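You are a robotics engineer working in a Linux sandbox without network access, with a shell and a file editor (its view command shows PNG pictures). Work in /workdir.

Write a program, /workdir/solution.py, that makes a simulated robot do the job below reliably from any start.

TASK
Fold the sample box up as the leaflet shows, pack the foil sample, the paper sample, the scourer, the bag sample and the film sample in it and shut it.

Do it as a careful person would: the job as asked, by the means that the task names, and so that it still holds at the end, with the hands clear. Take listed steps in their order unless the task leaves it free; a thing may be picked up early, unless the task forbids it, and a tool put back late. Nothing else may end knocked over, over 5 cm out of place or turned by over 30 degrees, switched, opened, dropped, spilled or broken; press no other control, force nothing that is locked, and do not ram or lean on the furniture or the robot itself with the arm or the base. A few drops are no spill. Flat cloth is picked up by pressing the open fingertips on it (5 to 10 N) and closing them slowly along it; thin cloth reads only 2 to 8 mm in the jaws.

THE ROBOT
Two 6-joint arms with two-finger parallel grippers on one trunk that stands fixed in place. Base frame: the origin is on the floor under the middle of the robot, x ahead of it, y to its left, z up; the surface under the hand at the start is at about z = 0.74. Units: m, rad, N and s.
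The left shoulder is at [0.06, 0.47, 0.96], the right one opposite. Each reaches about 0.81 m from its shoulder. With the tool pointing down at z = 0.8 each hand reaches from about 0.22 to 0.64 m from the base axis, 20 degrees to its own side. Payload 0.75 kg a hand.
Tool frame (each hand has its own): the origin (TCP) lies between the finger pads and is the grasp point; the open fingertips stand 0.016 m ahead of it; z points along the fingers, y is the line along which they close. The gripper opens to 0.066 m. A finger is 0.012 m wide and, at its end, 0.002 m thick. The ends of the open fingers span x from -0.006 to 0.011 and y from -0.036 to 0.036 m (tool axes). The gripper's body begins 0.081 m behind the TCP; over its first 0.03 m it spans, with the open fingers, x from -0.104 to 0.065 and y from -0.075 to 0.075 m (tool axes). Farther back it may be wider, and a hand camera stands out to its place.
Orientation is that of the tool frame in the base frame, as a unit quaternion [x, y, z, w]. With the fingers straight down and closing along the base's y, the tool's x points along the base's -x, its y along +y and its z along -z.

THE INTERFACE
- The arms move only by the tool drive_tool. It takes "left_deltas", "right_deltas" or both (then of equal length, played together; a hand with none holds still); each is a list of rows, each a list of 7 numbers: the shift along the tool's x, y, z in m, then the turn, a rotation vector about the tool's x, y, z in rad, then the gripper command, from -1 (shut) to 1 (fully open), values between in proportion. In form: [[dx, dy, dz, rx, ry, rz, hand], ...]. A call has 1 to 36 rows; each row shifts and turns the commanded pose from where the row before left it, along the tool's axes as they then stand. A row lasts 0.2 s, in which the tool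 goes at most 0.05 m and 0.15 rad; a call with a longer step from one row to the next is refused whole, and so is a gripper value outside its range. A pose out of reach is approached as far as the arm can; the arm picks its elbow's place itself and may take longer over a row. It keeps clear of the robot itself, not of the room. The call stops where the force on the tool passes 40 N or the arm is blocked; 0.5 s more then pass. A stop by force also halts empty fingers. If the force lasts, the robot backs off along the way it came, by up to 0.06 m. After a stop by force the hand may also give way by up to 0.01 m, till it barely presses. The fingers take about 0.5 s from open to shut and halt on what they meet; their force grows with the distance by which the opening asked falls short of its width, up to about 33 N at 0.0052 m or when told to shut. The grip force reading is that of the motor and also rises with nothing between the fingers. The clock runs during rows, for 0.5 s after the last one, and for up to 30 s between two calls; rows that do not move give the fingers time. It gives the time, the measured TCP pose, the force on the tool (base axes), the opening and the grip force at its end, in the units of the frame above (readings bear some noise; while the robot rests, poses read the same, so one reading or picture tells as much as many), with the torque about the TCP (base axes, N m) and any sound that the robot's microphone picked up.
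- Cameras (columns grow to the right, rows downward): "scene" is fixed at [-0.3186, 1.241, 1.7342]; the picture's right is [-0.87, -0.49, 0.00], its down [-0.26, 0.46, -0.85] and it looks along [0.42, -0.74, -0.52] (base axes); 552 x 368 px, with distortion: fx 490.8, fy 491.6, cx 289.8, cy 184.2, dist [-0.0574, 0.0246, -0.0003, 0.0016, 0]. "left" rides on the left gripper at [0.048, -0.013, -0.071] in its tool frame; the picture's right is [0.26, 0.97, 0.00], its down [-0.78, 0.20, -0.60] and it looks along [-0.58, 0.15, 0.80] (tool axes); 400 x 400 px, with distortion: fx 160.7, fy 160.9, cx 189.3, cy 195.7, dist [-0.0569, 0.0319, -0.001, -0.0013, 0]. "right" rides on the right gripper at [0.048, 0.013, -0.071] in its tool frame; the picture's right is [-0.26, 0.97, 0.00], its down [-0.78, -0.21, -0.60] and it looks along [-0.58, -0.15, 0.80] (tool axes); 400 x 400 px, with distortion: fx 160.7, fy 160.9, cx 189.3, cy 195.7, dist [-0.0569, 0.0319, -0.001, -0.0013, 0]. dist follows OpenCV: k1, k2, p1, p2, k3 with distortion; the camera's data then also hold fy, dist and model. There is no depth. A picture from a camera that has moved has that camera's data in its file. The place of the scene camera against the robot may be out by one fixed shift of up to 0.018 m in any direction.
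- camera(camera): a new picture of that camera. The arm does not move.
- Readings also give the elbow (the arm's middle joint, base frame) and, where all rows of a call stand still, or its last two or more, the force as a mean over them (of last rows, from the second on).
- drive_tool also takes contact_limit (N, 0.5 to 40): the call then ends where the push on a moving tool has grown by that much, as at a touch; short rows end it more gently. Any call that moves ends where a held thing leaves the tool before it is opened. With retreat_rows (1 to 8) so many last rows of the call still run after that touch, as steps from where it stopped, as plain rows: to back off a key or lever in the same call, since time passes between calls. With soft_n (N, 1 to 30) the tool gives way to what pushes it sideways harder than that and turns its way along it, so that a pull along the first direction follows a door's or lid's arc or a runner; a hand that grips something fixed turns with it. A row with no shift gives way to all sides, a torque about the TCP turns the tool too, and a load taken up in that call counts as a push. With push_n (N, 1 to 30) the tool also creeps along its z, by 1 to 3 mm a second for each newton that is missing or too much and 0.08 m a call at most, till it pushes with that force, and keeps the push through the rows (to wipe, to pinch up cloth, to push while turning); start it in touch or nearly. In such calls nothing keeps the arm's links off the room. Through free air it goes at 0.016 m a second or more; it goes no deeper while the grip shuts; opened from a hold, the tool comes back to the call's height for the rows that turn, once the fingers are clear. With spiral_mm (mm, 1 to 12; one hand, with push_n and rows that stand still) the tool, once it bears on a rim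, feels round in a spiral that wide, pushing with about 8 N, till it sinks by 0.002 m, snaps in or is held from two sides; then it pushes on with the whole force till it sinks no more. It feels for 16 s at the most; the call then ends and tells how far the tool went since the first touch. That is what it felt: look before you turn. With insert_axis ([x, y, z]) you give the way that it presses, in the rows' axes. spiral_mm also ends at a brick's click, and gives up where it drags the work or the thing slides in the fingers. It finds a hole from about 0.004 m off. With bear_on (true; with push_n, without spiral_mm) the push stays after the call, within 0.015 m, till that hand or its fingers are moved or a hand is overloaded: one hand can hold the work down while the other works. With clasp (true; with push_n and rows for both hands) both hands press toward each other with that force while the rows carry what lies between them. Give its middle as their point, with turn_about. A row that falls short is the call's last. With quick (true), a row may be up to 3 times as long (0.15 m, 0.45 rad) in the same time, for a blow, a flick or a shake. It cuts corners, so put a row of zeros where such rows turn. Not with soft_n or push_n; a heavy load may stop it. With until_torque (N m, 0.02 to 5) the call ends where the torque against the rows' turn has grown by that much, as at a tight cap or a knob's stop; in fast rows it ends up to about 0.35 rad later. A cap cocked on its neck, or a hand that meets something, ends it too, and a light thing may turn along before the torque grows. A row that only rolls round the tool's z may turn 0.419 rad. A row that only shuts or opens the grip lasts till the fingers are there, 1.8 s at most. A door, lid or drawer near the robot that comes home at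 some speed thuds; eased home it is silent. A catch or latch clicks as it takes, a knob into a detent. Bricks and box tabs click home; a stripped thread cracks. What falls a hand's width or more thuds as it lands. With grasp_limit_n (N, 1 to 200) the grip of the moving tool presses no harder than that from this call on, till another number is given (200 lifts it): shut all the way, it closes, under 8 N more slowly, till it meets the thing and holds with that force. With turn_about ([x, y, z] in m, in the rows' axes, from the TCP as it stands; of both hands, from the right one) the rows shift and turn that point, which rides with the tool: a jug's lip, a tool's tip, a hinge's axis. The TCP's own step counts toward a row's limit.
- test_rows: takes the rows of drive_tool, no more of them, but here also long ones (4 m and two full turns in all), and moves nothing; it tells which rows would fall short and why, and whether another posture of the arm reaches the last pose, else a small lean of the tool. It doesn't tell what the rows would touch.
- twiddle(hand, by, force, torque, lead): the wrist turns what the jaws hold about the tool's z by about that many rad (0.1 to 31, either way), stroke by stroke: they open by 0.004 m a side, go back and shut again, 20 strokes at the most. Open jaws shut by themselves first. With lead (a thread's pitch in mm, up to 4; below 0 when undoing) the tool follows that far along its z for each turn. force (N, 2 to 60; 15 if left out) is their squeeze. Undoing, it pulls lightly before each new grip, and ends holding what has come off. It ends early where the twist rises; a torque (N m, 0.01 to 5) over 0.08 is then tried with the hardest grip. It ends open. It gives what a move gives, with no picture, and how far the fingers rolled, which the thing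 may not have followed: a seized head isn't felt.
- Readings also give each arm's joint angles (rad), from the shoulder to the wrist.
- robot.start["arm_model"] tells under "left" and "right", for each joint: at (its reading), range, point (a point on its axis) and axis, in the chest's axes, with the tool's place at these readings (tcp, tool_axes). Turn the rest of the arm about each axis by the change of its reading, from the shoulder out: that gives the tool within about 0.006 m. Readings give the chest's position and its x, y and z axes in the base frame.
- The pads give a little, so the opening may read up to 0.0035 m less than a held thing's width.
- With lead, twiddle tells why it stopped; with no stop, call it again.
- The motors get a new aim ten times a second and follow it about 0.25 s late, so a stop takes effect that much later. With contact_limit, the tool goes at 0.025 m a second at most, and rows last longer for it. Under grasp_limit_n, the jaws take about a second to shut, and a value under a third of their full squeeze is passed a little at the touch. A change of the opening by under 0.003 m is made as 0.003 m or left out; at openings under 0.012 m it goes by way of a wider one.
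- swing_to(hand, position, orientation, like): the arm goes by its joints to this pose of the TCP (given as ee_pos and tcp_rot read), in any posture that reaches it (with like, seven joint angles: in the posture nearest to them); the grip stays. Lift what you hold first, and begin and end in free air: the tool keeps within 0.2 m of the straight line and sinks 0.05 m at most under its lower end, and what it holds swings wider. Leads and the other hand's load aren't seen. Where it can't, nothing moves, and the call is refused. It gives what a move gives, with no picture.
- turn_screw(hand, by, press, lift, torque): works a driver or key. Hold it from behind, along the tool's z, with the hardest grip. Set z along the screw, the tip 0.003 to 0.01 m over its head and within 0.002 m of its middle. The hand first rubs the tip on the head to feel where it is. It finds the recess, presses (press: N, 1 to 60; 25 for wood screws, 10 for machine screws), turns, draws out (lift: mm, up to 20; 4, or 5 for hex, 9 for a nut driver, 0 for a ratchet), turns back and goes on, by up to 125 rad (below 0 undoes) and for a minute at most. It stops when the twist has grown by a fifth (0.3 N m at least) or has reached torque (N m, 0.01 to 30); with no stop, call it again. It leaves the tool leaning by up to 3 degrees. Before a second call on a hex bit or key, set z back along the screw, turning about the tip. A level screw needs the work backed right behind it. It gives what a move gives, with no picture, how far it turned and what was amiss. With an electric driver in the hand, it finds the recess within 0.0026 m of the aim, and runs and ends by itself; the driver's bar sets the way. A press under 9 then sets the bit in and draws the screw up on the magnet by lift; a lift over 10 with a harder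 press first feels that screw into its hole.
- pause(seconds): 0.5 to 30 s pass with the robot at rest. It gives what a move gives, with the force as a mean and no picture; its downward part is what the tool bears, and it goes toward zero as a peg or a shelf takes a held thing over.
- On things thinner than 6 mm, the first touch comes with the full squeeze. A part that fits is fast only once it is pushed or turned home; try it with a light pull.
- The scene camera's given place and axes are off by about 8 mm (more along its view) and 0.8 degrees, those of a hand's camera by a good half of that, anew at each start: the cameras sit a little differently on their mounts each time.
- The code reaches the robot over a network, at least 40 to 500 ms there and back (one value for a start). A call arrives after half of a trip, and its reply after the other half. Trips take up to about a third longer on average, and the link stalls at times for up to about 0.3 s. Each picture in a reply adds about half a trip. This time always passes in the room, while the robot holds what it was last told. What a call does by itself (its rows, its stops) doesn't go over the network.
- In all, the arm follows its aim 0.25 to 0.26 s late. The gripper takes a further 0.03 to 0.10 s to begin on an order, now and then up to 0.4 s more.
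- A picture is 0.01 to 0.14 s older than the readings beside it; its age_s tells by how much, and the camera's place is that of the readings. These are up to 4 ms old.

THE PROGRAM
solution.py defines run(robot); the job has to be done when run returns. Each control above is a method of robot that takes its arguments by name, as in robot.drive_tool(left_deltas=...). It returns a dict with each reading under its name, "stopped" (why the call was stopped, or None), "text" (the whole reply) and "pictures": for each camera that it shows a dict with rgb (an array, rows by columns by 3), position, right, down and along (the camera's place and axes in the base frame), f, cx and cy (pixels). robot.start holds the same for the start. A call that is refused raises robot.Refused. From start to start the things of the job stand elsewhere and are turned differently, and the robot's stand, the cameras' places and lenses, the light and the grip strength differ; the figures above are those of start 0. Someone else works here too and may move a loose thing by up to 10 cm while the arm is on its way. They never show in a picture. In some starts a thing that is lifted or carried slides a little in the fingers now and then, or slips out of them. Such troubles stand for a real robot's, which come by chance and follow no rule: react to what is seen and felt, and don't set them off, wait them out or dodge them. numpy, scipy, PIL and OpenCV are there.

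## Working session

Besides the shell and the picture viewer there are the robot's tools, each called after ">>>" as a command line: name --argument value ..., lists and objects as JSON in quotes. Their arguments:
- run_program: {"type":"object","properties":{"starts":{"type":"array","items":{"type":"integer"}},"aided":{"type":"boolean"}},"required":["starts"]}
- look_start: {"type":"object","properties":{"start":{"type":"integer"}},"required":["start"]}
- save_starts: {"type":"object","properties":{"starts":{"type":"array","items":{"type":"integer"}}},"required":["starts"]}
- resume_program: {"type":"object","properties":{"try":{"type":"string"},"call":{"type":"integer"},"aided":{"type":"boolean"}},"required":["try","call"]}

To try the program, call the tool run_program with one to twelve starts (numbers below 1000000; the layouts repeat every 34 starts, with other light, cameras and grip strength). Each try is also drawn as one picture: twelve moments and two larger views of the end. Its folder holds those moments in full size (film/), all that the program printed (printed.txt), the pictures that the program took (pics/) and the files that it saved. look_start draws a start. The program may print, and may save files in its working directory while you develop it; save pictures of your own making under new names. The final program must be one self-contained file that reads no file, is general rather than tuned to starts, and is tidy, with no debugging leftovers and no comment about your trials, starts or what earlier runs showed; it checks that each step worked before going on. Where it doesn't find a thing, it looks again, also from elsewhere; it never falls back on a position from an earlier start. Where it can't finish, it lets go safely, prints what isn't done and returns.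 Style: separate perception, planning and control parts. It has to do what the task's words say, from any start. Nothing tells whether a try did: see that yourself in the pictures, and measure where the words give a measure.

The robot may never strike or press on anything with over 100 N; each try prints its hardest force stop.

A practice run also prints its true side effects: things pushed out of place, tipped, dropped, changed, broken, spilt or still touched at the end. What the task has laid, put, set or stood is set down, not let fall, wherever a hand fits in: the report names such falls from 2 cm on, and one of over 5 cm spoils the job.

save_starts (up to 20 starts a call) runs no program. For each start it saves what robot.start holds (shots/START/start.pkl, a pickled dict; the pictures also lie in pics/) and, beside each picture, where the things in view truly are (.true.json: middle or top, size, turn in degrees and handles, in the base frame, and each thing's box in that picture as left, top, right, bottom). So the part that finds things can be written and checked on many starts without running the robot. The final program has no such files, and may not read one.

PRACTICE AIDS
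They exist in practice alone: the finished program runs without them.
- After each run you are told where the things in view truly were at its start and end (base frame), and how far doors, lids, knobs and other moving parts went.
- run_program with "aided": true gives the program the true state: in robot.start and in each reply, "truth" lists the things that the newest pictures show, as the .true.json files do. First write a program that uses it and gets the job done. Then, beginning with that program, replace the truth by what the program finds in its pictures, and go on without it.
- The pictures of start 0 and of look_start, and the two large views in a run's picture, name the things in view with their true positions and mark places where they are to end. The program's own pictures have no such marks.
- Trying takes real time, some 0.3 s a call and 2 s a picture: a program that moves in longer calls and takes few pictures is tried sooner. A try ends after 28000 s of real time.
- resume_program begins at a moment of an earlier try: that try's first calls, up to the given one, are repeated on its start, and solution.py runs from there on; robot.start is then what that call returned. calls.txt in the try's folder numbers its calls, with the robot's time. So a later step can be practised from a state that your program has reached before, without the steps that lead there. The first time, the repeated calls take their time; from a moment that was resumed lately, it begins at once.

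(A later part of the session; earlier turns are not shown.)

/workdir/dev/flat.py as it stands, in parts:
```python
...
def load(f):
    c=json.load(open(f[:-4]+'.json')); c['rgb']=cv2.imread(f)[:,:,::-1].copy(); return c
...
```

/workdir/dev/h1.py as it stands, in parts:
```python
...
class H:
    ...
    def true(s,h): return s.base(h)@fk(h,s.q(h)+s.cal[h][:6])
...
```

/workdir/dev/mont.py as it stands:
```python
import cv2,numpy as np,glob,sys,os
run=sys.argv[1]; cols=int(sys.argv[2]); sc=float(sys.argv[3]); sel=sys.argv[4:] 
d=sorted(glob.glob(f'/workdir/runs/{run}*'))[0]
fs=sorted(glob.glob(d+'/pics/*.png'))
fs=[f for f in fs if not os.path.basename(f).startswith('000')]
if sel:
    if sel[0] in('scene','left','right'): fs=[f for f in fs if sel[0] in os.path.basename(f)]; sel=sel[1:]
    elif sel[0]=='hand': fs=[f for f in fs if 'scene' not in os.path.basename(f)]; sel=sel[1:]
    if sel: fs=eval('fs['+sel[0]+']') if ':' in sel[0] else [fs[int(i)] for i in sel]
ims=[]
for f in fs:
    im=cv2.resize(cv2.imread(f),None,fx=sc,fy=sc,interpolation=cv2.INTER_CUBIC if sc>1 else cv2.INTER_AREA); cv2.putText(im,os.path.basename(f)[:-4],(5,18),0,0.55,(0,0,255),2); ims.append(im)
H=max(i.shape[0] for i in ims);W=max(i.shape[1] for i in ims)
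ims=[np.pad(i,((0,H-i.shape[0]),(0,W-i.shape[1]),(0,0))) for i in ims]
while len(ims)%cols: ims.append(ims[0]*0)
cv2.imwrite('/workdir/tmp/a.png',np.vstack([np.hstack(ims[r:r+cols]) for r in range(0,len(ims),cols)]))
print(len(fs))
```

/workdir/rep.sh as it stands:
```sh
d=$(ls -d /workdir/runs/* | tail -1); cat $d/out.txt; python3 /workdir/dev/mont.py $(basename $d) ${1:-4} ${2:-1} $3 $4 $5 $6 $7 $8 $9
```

>>> resume_program --try "runs/085_start8" --call 318 --aided true

```text
start 8: the program ran to its end; ended at 600 s after 17 calls; force stops 0; side effects: none; picture: runs/086_start8/film.png
truly, at the start (base frame, m): sample box middle [0.435, 0.021, 0.741], turned -179.0 degrees; foil sample middle [0.352, 0.297, 0.751], turned -5.0 degrees; sample box inside top [0.435, 0.019, 0.743], turned -179.0 degrees; paper sample middle [0.37, 0.386, 0.751], turned -163.0 degrees; scourer middle [0.618, -0.522, 0.751], turned 153.0 degrees; bag sample middle [0.338, -0.469, 0.753], turned 20.0 degrees; film sample middle [0.549, -0.414, 0.753], turned 32.0 degrees; sample box lid flap middle [0.439, -0.315, 0.741], turned to 0.0 degrees (shut 90.0, open 0.0); sample box lid middle [0.437, -0.208, 0.741], turned to 0.0 degrees (shut 90.0, open 0.0); sample box left lid wing middle [0.563, -0.21, 0.741], turned to 0.0 degrees (shut 90.0, open 0.0); sample box right lid wing middle [0.311, -0.213, 0.741], turned to 0.0 degrees (shut 90.0, open 0.0); sample box right side middle [0.298, 0.019, 0.741], turned to 0.0 degrees (shut 90.0, open 0.0); sample box right front ear middle [0.297, 0.134, 0.741], turned to -0.0 degrees (shut 90.0, open 0.0); sample box back wall middle [0.436, -0.096, 0.741], turned to -0.0 degrees (shut 90.0, open 0.0); sample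 box front wall middle [0.433, 0.137, 0.741], turned to -0.0 degrees (shut 90.0, open 0.0); sample box right back ear middle [0.3, -0.096, 0.741], turned to 0.0 degrees (shut 90.0, open 0.0)
truly, at the end (base frame, m): sample box middle [0.418, 0.026, 0.742], turned 179.0 degrees; foil sample middle [0.352, 0.297, 0.751], turned -5.0 degrees; sample box inside top [0.418, 0.024, 0.743], turned 179.0 degrees; paper sample middle [0.37, 0.386, 0.751], turned -163.0 degrees; scourer middle [0.618, -0.522, 0.751], turned 153.0 degrees; bag sample middle [0.338, -0.469, 0.753], turned 20.0 degrees; film sample middle [0.549, -0.414, 0.753], turned 32.0 degrees; sample box wall top middle [0.419, 0.112, 0.797], turned to 88.0 degrees (shut 90.0, open 0.0); sample box front wall middle [0.419, 0.115, 0.769], turned to 89.5 degrees (shut 90.0, open 0.0); sample box lid flap middle [0.419, 0.104, 0.775], turned to 87.8 degrees (shut 90.0, open 0.0); sample box inner wall middle [0.419, 0.108, 0.77], turned to 91.2 degrees (shut 90.0, open 0.0); sample box back wall middle [0.417, -0.064, 0.769], turned to 87.7 degrees (shut 90.0, open 0.0); sample box lid middle [0.418, 0.019, 0.797], turned to 91.9 degrees (shut 90.0, open 0.0); sample box left back ear middle [0.497, -0.061, 0.769], turned to 89.5 degrees (shut 90.0, open 0.0); sample box left lid wing middle [0.523, 0.021, 0.776], turned to 88.4 degrees (shut 90.0, open 0.0); sample box left side middle [0.528, 0.025, 0.769], turned to 89.2 degrees (shut 90.0, open 0.0)
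truly, parts that move: sample box lid flap turns from 90 (shut) to 0 (open) degrees: 0 at the start, 0 to 96.9 on the way, 87.8 at the end; sample box lid turns from 90 (shut) to 0 (open) degrees: 0 at the start, -1.1 to 91.9 on the way, 91.9 at the end; sample box left lid wing turns from 90 (shut) to 0 (open) degrees: 0 at the start, 0 to 88.5 on the way, 88.4 at the end; sample box right lid wing turns from 90 (shut) to 0 (open) degrees: 0 at the start, 0 to 90 on the way, 90 at the end; sample box right side turns from 90 (shut) to 0 (open) degrees: 0 at the start, 0 to 89.1 on the way, 89.1 at the end; sample box right front ear turns from 90 (shut) to 0 (open) degrees: -0 at the start, -0 to -0 on the way, -0 at the end; sample box back wall turns from 90 (shut) to 0 (open) degrees: -0 at the start, -0 to 90.5 on the way, 87.7 at the end; sample box front wall turns from 90 (shut) to 0 (open) degrees: -0 at the start, -0 to 89.5 on the way, 89.5 at the end
```

```bash
cd /workdir; sh rep.sh 5 0.6
```

```text
#321 tuck t557 [421 23 1 0/0] bw=90 ld=64 lf=97 l(4 73 98) g0 F(-11 10 8) ap104
#323 171 t560 [421 23 1 0/0] bw=87 ld=83 lf=93 l(3 76 71) g0 F(-11 9 9) ap103
#324 171 t560 [421 23 1 0/0] bw=87 ld=83 lf=93 r(3 -63 56) g66 F(-16 -19 6) ap103
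#326 out t562 [419 26 1 0/0] bw=87 ld=83 lf=93 r(3 -64 55) g66 F(-13 -13 5) ap131
#328 179 t564 [420 28 1 0/0] bw=87 ld=87 lf=91 r(1 -63 51) g66 F(-13 -13 6) ap126
#330 F8 t565 [419 26 1 -1/0] bw=88 ld=91 lf=88 r(3 -62 47) g66 F(5 3 7) ap127
#333 off t568 [418 26 2 -1/0] bw=88 ld=92 lf=88 r(3 -85 114) g66 F(9 10 -5) ap160
#335 wait t599 [418 26 2 -1/0] bw=88 ld=92 lf=88 r(3 -86 121) g66 F(4 4 -2) ap162
10
```

View /workdir/tmp/a.png

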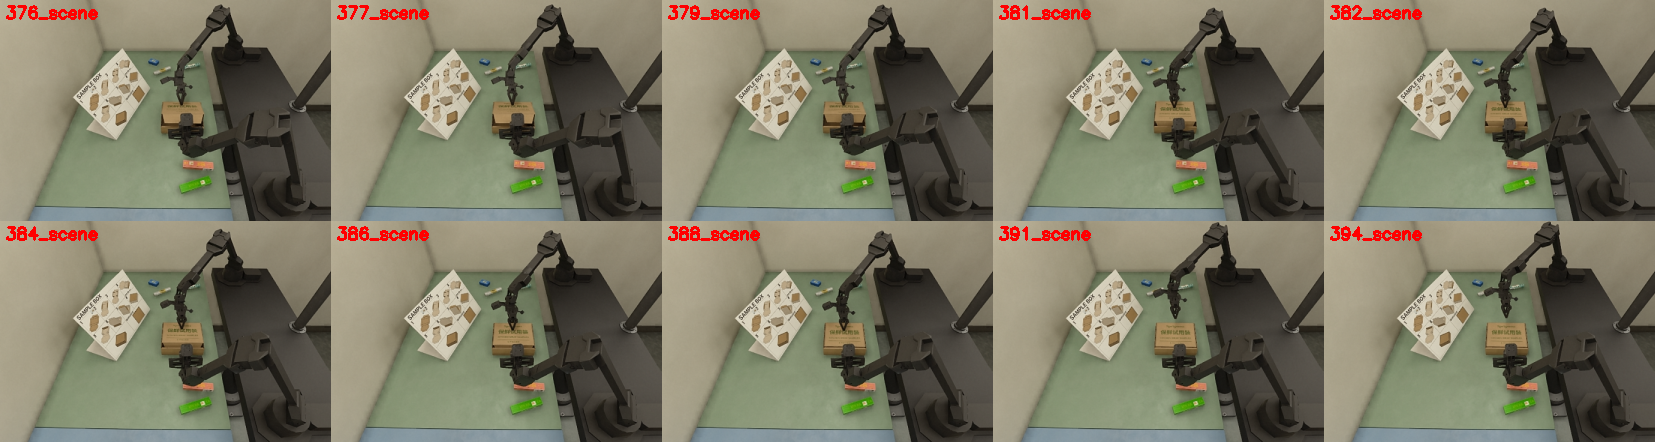

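```bash
cd /workdir; cat > tmp/lay.py <<'E'
import json,numpy as np
S={}
for n in range(34):
    T={}
    for k in ('scene','left','right'):
        for t in json.load(open(f'/workdir/shots/{n}/pics/000_{k}.true.json'))['things']: T[t['name']]=t
    c=json.load(open(f'/workdir/shots/{n}/pics/000_scene.json'))
    s='%2d'%n
    for k in ('sample box','foil sample','paper sample','scourer','bag sample','film sample','leaflet'):
        if k in T:
            t=T[k]; S.setdefault(k,set()).add(tuple(t['size'])); y=t['yaw']
            s+=' %s(%3.0f %4.0f %4.0f)'%(k[:2] if k!='sample box' else 'B',t['centre'][0]*1000,t['centre'][1]*1000,(y%360-180) if k=='sample box' else (y+90)%180-90)
        else: s+=' %s-'%k[:2]
    print(s,np.round(c['position'],2))
print(S)
E
python3 tmp/lay.py; cat dev/flat.py dev/bundle2.py
```

```text
 0 B(411    6   24) fo(556  268   87) pa(346  368  -34) sc(460 -527   67) ba(340 -399    0) fi(501 -401  -14) le- [-0.32  1.24  1.73]
 1 B(373   47   14) fo(329  342  -85) pa(590  302  -25) sc(303 -510  -61) ba(262 -367   13) fi(445 -403  -18) le- [-0.48  1.49  2.24]
 2 B(392   86  -17) fo(501  388  -69) pa(678  300   80) sc(605 -472  -37) ba(425 -301   14) fi(582 -354   24) le- [0.1  0.84 1.82]
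 3 B(340  -67   -8) fo(304  271  -54) pa(644  222  -25) sc(477 -569   58) ba(275 -479  -17) fi(516 -475   -4) le- [0.21 0.88 1.71]
 4 B(425   38   10) fo(396  367  -46) pa(649  372  -71) sc(499 -458  -72) ba(337 -403  -35) fi(531 -353    2) le- [0.26 0.77 1.46]
 5 B(420   37   -8) fo(319  341    8) pa(504  359  -32) sc(405 -513   54) ba(277 -415  -35) fi(542 -348   24) le- [-0.15  1.13  2.01]
 6 B(420  -22   -9) fo(388  267  -72) pa(537  336   48) sc(484 -537  -53) ba(371 -419   10) fi(563 -407   13) le- [0.34 0.73 1.4 ]
 7 B(383   61  -13) fo(421  372  -85) pa(558  312   82) sc(537 -557   17) ba(354 -336   14) fi(502 -405    7) le- [-0.38  0.91  2.12]
 8 B(435   21    1) fo(352  297   -5) pa(370  386   17) sc(618 -522  -27) ba(338 -469   20) fi(549 -414   32) le- [0.46 0.64 1.57]
 9 B(411   14  -30) fo(361  324  -52) pa(702  248   61) sc(424 -505   69) ba(341 -370    3) fi(523 -390   21) le- [-0.03  1.13  2.01]
10 B(441   32    4) fo(368  314  -15) pa(550  291  -37) sc(399 -509  -17) ba(343 -370   -2) fi(518 -391    6) le- [0.09 0.47 1.61]
11 B(398   75   -5) fo(374  401   -4) pa(626  310  -31) sc(331 -442  -58) ba(344 -331   -2) fi(547 -335   11) le- [ 0.04 -0.14  2.18]
12 B(381   21   -2) fo(408  361   35) pa(596  328   33) sc(441 -547  -35) ba(327 -404  -16) fi(508 -361   31) le- [-0.8   1.41  2.06]
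13 B(394    5  -29) fo(402  365  -87) pa(552  275   72) sc(613 -445   56) ba(413 -340   40) fi(568 -330   22) le- [ 0.12 -0.24  1.79]
14 B(349  -32   19) fo(655  224   69) pa(396  402  -28) sc(436 -463  -81) ba(281 -409  -23) fi(612 -380   26) le- [0.08 0.64 1.96]
15 B(390  -17    8) fo(363  282  -68) pa(535  269   82) sc(428 -535   11) ba(275 -499   28) fi(598 -445    9) le- [-0.17 -0.48  1.53]
16 B(402   37  -10) fo(356  351  -23) pa(646  303   67) sc(498 -539   25) ba(322 -408    6) fi(526 -401  -36) le- [-0.22  0.2   1.56]
17 B(409   51    3) fo(383  307   -9) pa(472  426    5) sc(436 -513   67) ba(315 -364    2) fi(511 -367   20) le- [0.39 0.68 1.53]
18 B(400   28    8) fo(333  429  -48) pa(471  324  -57) sc(420 -413  -25) ba(271 -337   35) fi(577 -333   19) le- [0.04 1.07 1.53]
19 B(330   53   -7) fo(294  390   -7) pa(535  342   29) sc(410 -475  -20) ba(282 -367   16) fi(502 -351   12) le- [0.26 0.67 1.51]
20 B(405   10   -3) fo(326  369   72) pa(495  330   51) sc(661 -296   33) ba(339 -380   -1) fi(503 -413   35) le- [0.08 0.78 1.16]
21 B(377   80  -12) fo(519  334    9) pa(326  386  -33) sc(452 -486   41) ba(388 -327   -1) fi(560 -293   16) le- [-0.15  0.87  2.22]
22 B(370    8   -2) fo(371  319  -33) pa(676  366    0) sc(333 -501   41) ba(320 -415    2) fi(554 -400   21) le- [0.19 0.78 1.4 ]
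23 B(456   43  -17) fo(316  350  -20) pa(642  382  -60) sc(439 -538  -42) ba(341 -433  -33) fi(501 -410   -4) le- [0.42 0.83 1.39]
24 B(418   33  -34) fo(338  438  -20) pa(514  288  -20) sc(590 -385   -1) ba(386 -378  -21) fi(542 -295   -4) le- [0.27 0.77 1.44]
25 B(354  -45    4) fo(313  244  -39) pa(626  210  -14) sc(403 -563    7) ba(319 -440    1) fi(515 -451    7) le- [0.37 0.99 1.52]
26 B(401   17   -1) fo(348  321   83) pa(668  304   61) sc(388 -504  -60) ba(411 -381  -13) fi(580 -369   24) le- [-0.61  0.89  1.91]
27 B(424  -45   -5) fo(339  287   -5) pa(666  237  -39) sc(398 -560   27) ba(343 -480   -3) fi(508 -463  -21) le- [0.11 1.02 2.13]
28 B(464    6    6) fo(378  435   38) pa(643  258   57) sc(389 -558   47) ba(336 -359  -26) fi(513 -401    9) le- [0.2  0.5  1.71]
29 B(396   52  -19) fo(366  410  -17) pa(536  333  -53) sc(290 -490   73) ba(381 -363   -9) fi(556 -385   18) le- [-0.36  0.56  1.9 ]
30 B(402   35    2) fo(289  366  -47) pa(447  398   17) sc(510 -514   65) ba(290 -388  -31) fi(573 -345   13) le- [-0.04  0.92  2.24]
31 B(391   66   14) fo(386  408   75) pa(607  360   22) sc(576 -427   -3) ba(317 -397   -2) fi(656 -329   14) le- [0.16 0.7  1.47]
32 B(448   53   -5) fo(294  334   67) pa(421  419   57) sc- ba(279 -374    6) fi(494 -352    4) le- [-0.12  0.83  2.28]
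33 B(447   21    7) fo(500  424  -78) pa(436  300   17) sc(569 -506   81) ba(320 -393   11) fi(587 -399   -6) le- [0.15 0.75 1.45]
{'sample box': {(0.218, 0.178, 0.003)}, 'foil sample': {(0.14, 0.034, 0.022)}, 'paper sample': {(0.14, 0.034, 0.022)}, 'scourer': {(0.07, 0.042, 0.022)}, 'bag sample': {(0.135, 0.026, 0.026)}, 'film sample': {(0.135, 0.026, 0.026)}}
import sys; sys.path.insert(0,'/workdir/dev')
from base import *
import json,glob
def load(f):
    c=json.load(open(f[:-4]+'.json')); c['rgb']=cv2.imread(f)[:,:,::-1].copy(); return c
HALF=np.array([(43,204),(46,207),(72,207),(75,204),(105,204),(107,145),(153,145),(163,126),(164,86),(164,-86),(163,-126),(153,-145),(111,-145),(105,-150),(120,-155),(133,-168),(145,-187),(152,-203),(152,-290),(104,-310),(101,-316),(88,-363)],float)
def outline(half=HALF): return np.vstack([half,half[::-1]*[-1,1]])/1000
def samples(poly,ds=0.006):
    P=[];N=[];I=[]
    for i,(a,b) in enumerate(zip(poly,np.roll(poly,-1,0))):
        L=np.linalg.norm(b-a); n=int(L/ds); 
        for k in range(n):
            P.append(a+(b-a)*(k+.5)/n); d=(b-a)/L; N.append([-d[1],d[0]]); I.append((i,(k+.5)/n))
    return np.array(P),np.array(N),np.array(I)
def feats(rgb):
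    f=cv2.GaussianBlur(rgb.astype(np.float32),(0,0),0.7); s=f.sum(2)+15
    return (f[...,0]-f[...,1])/s, s/3
def fit(c,C,poly=None,ranges=(30,20,12,8,5,4,3,3),z=0.0025):
    """C: camera in box frame"""
    P,N,I=samples(outline() if poly is None else poly); P=np.c_[P,0*P[:,0]+z]; N=np.c_[N,0*N[:,0]]
    a,lum=feats(c['rgb']); C0=C.copy()
    for rg in ranges:
        Ci=inv(C); q=apply(Ci,P); uv=project(c,q); t=project(c,apply(Ci,P+0.001*np.c_[N[:,1],-N[:,0],0*N[:,0]]))-uv
        n=np.c_[-t[:,1],t[:,0]]; n/=np.linalg.norm(n,axis=1)[:,None]+1e-9
        n*=np.sign(((project(c,apply(Ci,P+0.001*N))-uv)*n).sum(1))[:,None]
        s=np.arange(-rg-3,rg+3.1,0.5); xy=uv[:,None]+s[None,:,None]*n[:,None]
        A=map_coordinates(a,[xy[...,1],xy[...,0]],order=1,cval=np.nan); L=map_coordinates(lum,[xy[...,1],xy[...,0]],order=1,cval=0)
        A[L<55]=np.nan
        inn=A[:,:-12];out=A[:,12:]; g=A[:,4:-8]-A[:,8:-4]
        g=np.where((inn>0.03)&(out<-0.01)&np.isfinite(g),g,0)
        sc=g*np.exp(-0.5*(s[6:-6]/rg/1.5)**2)
        k=sc.argmax(1); ok=(sc.max(1)>0.02)&(q[:,2]>0.03)&(k>0)&(k<sc.shape[1]-1)
        i=np.where(ok)[0]; k=k[i]
        w=np.stack([g[i,np.clip(k+j,0,g.shape[1]-1)] for j in range(-2,3)],1); d=s[6:-6][k]+0.5*(w*np.arange(-2,3)).sum(1)/w.sum(1)
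        if len(i)<12: return C0,None
        tgt=uv[i]+d[:,None]*n[i]
        for it in range(4):
            res=lambda C:((project(c,apply(inv(C),P[i]))-tgt)*n[i]).sum(1)
            r0=res(C); J=np.stack([(res(C@frame(expm(e[:3]),e[3:]))-r0)/1e-4 for e in np.eye(6)*1e-4],1)
            W=1/(1+(r0/max(0.7,rg/4))**2)/max(1,rg/3)**2
            D=inv(C0)@C; x=np.r_[logm(D[:3,:3]),D[:3,3]]; pr=np.diag(1/np.array([.1,.1,.1,.015,.015,.015])**2)*(4 if rg>5 else 0.2)
            H=J.T@(J*W[:,None]); e=-np.linalg.solve(H+pr,J.T@(W*r0)+pr@x); C=C@frame(expm(e[:3]),e[3:])
    r0=res(C)
    return C,dict(n=len(i),rms=np.sqrt(np.mean(np.minimum(r0**2,4))),H=H,uv=tgt,I=I[i],r=r0,P=P[i],nrm=n[i])
def draw(c,C,info=None,poly=None):
    im=cv2.resize(c['rgb'],None,fx=2,fy=2,interpolation=cv2.INTER_CUBIC); P=samples(outline() if poly is None else poly,0.002)[0]; q=apply(inv(C),np.c_[P,0*P[:,0]+.0025])
    for p in project(c,q[q[:,2]>0.02]): cv2.circle(im,(int(p[0]*2+1),int(p[1]*2+1)),1,(255,0,0),-1)
    return im[:,:,::-1]
def mount(h):
    s=-SIGN[h]; return cam_frame(dict(right=[.2563*s,.9666,0],down=[-.7763,.2052*s,-.596],along=[-.576,.1528*s,.803],position=[.0477,-.0126*s,-.0712]))
def truebox(start):
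    T={}
    for c in ('scene','left','right'):
        for t in json.load(open(f'/workdir/shots/{start%34}/pics/000_{c}.true.json'))['things']: T[t['name']]=t
    b=T['sample box']; c=np.array(b['centre'][:2]); a=np.radians(b['yaw']+180)
    for n in ('sample box lid flap','sample box lid'):
        if n in T: d=c-np.array(T[n]['centre'][:2]); a=np.arctan2(d[1],d[0])-np.pi/2; break
    return frame(rot('z',np.degrees(a)),[*c,TABLE])
if __name__=='__main__':
    for st in (8,5):
        B=truebox(st); data=[]; ims=[]
        for f in sorted(glob.glob(f'runs/005_start{st}/pics/*.png')):
            if 'scene' in f: continue
            h='left' if 'left' in f else 'right'
            c=load(f); C0=inv(B)@cam_frame(c); C,info=fit(c,C0)
            if info is None: continue
            T0=B@C0@inv(mount(h)); T=B@C@inv(mount(h)); q=ik(h,T0)
            sd=np.sqrt(np.diag(np.linalg.inv(info['H'])))
            if st==8: print(f[-13:-4],info['n'],'%.2f'%info['rms'],'dp',np.round((T-T0)[:3,3]*1000,1),'w',np.round(np.degrees(logm(T[:3,:3]@T0[:3,:3].T)),1),'dq',np.round(np.degrees(ik(h,T,q)-q),1) if q is not None and ik(h,T,q) is not None else None,'sd %.1f'%(sd[3:].max()*1000))
            data.append((h,f,c,C0,C,info)); ims.append(cv2.resize(draw(c,C),(300,300),interpolation=cv2.INTER_AREA))
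        pickle.dump(data,open(f'tmp/cal{st}.pkl','wb'))
        if st==8: cv2.imwrite('tmp/a.png',np.vstack([np.hstack(ims[r*12:r*12+6]) for r in range(4) if len(ims)>=r*12+6]))
from bundle import *
import flat
half=HALF.copy()
sets=[]
for st in (8,5):
    B=truebox(st); data=pickle.load(open(f'tmp/cal{st}.pkl','rb'))
    for h in SIGN:
        D=[]
        for hh,f,c,C0,C,info in data:
            if hh!=h: continue
            q=ik(h,B@C0@inv(mount(h)))
            if q is None or info['rms']>0.7: continue
            D.append([q,c,info,C])
        sets.append((h,B,D,np.zeros(27)))
free=list(range(18)); sig=np.r_[[.1]*6,[.01]*3,[.005]*3,[.03]*3,[.01]*3,[.02]*6,[.001]*3]
def pts(half,info,z):
    poly=outline(half); i=info['I'][:,0].astype(int); t=info['I'][:,1:]
    return np.c_[poly[i]*(1-t)+poly[(i+1)%len(poly)]*t,0*t+z]
def resid(v):
    hf=HALF+v[:HALF.size].reshape(-1,2); out=[(hf-HALF).ravel()/2,[(hf[8,0]-164.4)*10,(hf[9,0]-164.4)*10]]; k=HALF.size
    df,dcx,dcy=v[-4:-1]; bias=v[-1]
    for h,B,D,x0 in sets:
        x=np.zeros(27); x[free]=v[k:k+18]*sig[free]; out.append(v[k:k+18]); k+=18
        for q,c,info,C in D:
            Cm=inv(B)@model(h,q,x); out.append((((project(c,apply(inv(Cm),pts(hf,info,0.0025)))-info['uv'])*info['nrm']).sum(1)+bias)/2)
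    return np.concatenate(out)
v=np.zeros(HALF.size+72+4)
for it in range(5):
    r=resid(v); J=np.stack([(resid(v+e*1e-3)-r)/1e-3 for e in np.eye(len(v))],1); W=1/(1+(r/0.4)**2) if it>1 else np.ones(len(r))
    W[:HALF.size+2]=1
    v-=np.linalg.solve(J.T@(J*W[:,None])+1e-6*np.eye(len(v)),J.T@(W*r)); print(2*r.std())
print((HALF+v[:HALF.size].reshape(-1,2)).round(1).tolist(),v[-1])
k=HALF.size; hf=HALF+v[:k].reshape(-1,2)
for h,B,D,x0 in sets:
    x=np.zeros(27); x[free]=v[k:k+18]*sig[free]; k+=18; e=[];rr=[]
    for q,c,info,C in D:
        Cm=inv(B)@model(h,q,x); C2,i2=fit(c,Cm,outline(hf),(3,3)); e.append(((Cm-C2)@inv(mount(h)))[:3,3]*1000); rr.append(i2['rms'])
    print(h,np.std(e,0).round(1),np.median(np.abs(e),0).round(1),np.mean(rr).round(2),'q',np.degrees(x[:6]).round(1),'m',np.degrees(x[6:9]).round(1),(x[9:12]*1000).round(1),'b',np.degrees(x[12:15]).round(1),(x[15:18]*1000).round(1))
```

```bash
cd /workdir; cat dev/bundle.py; python3 - <<'E'
import cv2,numpy as np
ims=[]
for n in range(34):
    im=cv2.imread(f'/workdir/shots/{n}/pics/000_scene.png'); im=cv2.resize(im,(324,216),interpolation=cv2.INTER_AREA); cv2.putText(im,str(n),(4,16),0,.6,(0,0,255),2); ims.append(im)
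ims+= [ims[0]*0]*2
cv2.imwrite('/workdir/tmp/a.png',np.vstack([np.hstack(ims[r*6:r*6+6]) for r in range(6)]))
E
python3 - <<'E'
import pickle
L=pickle.load(open('/workdir/runs/086_start8/log.pkl','rb'))
for e in L[:7]: print(e[0],[k for k in e[1]],list(e[2].get('pictures',{})))
r=L[1][2]; print([k for k in r]); print(r['text']); print({k:v for k,v in r['pictures']['left'].items() if k!='rgb'})
E
```

```text
from flat import *
from scipy.optimize import least_squares
def grav(h,q):
    T,P,A=chain(h,q)
    pts=[(0.5*(P[1]+P[2]),0.8,1),(0.5*(P[2]+P[3]),0.9,2),(P[3]+0.07*T[:3,2],0.8,4)]
    return np.array([sum(np.cross(p-P[j],[0,0,-9.8*m])@A[j] for p,m,k in pts if k>=j or k==4) for j in range(6)])
def model(h,q,x):
    qq=q+x[0:6]+x[18:24]*grav(h,q)
    S=frame(p=SHOULDER[h])
    T=S@frame(expm(x[12:15]),x[15:18])@inv(S)@fk(h,qq)
    T=T@frame(p=x[24:27])
    return T@mount(h)@frame(expm(x[6:9]),x[9:12])
if __name__=='__main__':
  for st in (8,5):
    B=truebox(st); data=pickle.load(open(f'tmp/cal{st}.pkl','rb'))
    for h in SIGN:
        D=[];prev=None
        for hh,f,c,C0,C,info in data:
            if hh!=h: continue
            q=ik(h,B@C0@inv(mount(h)))
            if q is None or info['rms']>0.7: continue
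            D.append((q,c,info,C))
        for name,free in (('off+mount',list(range(12))),('+grav',list(range(12))+[19,20,21,22]),('+base',list(range(18))),('all',list(range(18))+[19,20,21,22])):
            sig=np.r_[[.1]*6,[.01]*3,[.005]*3,[.03]*3,[.01]*3,[.02]*6,[.001]*3]
            def res(z,each=False):
                x=np.zeros(27);x[free]=z; out=[]
                for q,c,info,C in D:
                    Cm=inv(B)@model(h,q,x); out.append(((project(c,apply(inv(Cm),info['P']))-info['uv'])*info['nrm']).sum(1))
                if each: return x,out
                return np.r_[np.concatenate(out)/3,z/sig[free]]
            s=least_squares(res,np.zeros(len(free)),loss='soft_l1',x_scale=sig[free]); x,out=res(s.x,True)
            e=np.array([((inv(B)@model(h,q,x)@inv(mount(h)))-(C@inv(mount(h))))[:3,3] for q,c,info,C in D])*1000
            print(st,h,name,len(D),'px %.2f'%np.concatenate(out).std(),'tcp sd',e.std(0).round(1),'q',np.degrees(x[:6]).round(1),'m',np.degrees(x[6:9]).round(1),(x[9:12]*1000).round(1),'b',np.degrees(x[12:15]).round(1),(x[15:18]*1000).round(1),'g',np.degrees(x[19:23]).round(2))
camera ['camera'] ['scene']
drive_tool ['left_deltas'] []
camera ['camera'] ['scene']
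drive_tool ['left_deltas', 'right_deltas'] []
camera ['camera'] ['scene']
camera ['camera'] ['scene']
drive_tool ['left_deltas'] []
['stopped', 'text', 'time', 'left_ee_pos', 'left_tcp_rot', 'left_ft_force', 'left_ft_torque', 'left_finger_gap', 'left_grasp_force', 'left_joint angles', 'left_elbow', 'right_ee_pos', 'right_tcp_rot', 'right_ft_force', 'right_ft_torque', 'right_finger_gap', 'right_grasp_force', 'right_joint angles', 'right_elbow', "left joints allow a turn about the tool's z of", 'chest position', 'chest axes', 'truth', 'pictures']
time: 557.2
left_ee_pos: [0.4367, 0.123, 0.8502]
left_tcp_rot: [0.486, 0.644, -0.404, 0.431]
left_ft_force: [-10.8, 10.0, 7.7]
left_ft_torque: [-0.22, 0.0, -0.3]
left_finger_gap: 0.0
left_grasp_force: 22.3
left_joint angles: [0.433, 0.63, 0.0, 1.97, 1.943, 1.004, -2.506]
left_elbow: [0.2641, 0.3761, 1.1671]
right_ee_pos: [0.4351, -0.0546, 0.8251]
right_tcp_rot: [0.055, 0.949, 0.307, -0.037]
right_ft_force: [-7.5, -7.4, 3.4]
right_ft_torque: [0.06, -0.28, -0.26]
right_finger_gap: 0.0656
right_grasp_force: 0.4
right_joint angles: [0.663, 0.688, 0.0, 1.477, 0.787, 0.757, 0.25]
right_elbow: [0.2459, -0.325, 1.1538]
left joints allow a turn about the tool's z of: [0.524, -5.585]
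chest position: [0.0001, -0.0001, 0.9599]
chest axes: [[1.0, 0.0, 0.0], [0.0, 1.0, 0.0], [0.0, 0.0, 1.0]]Traceback (most recent call last):
  File "<stdin>", line 4, in <module>
KeyError: 'left'
```

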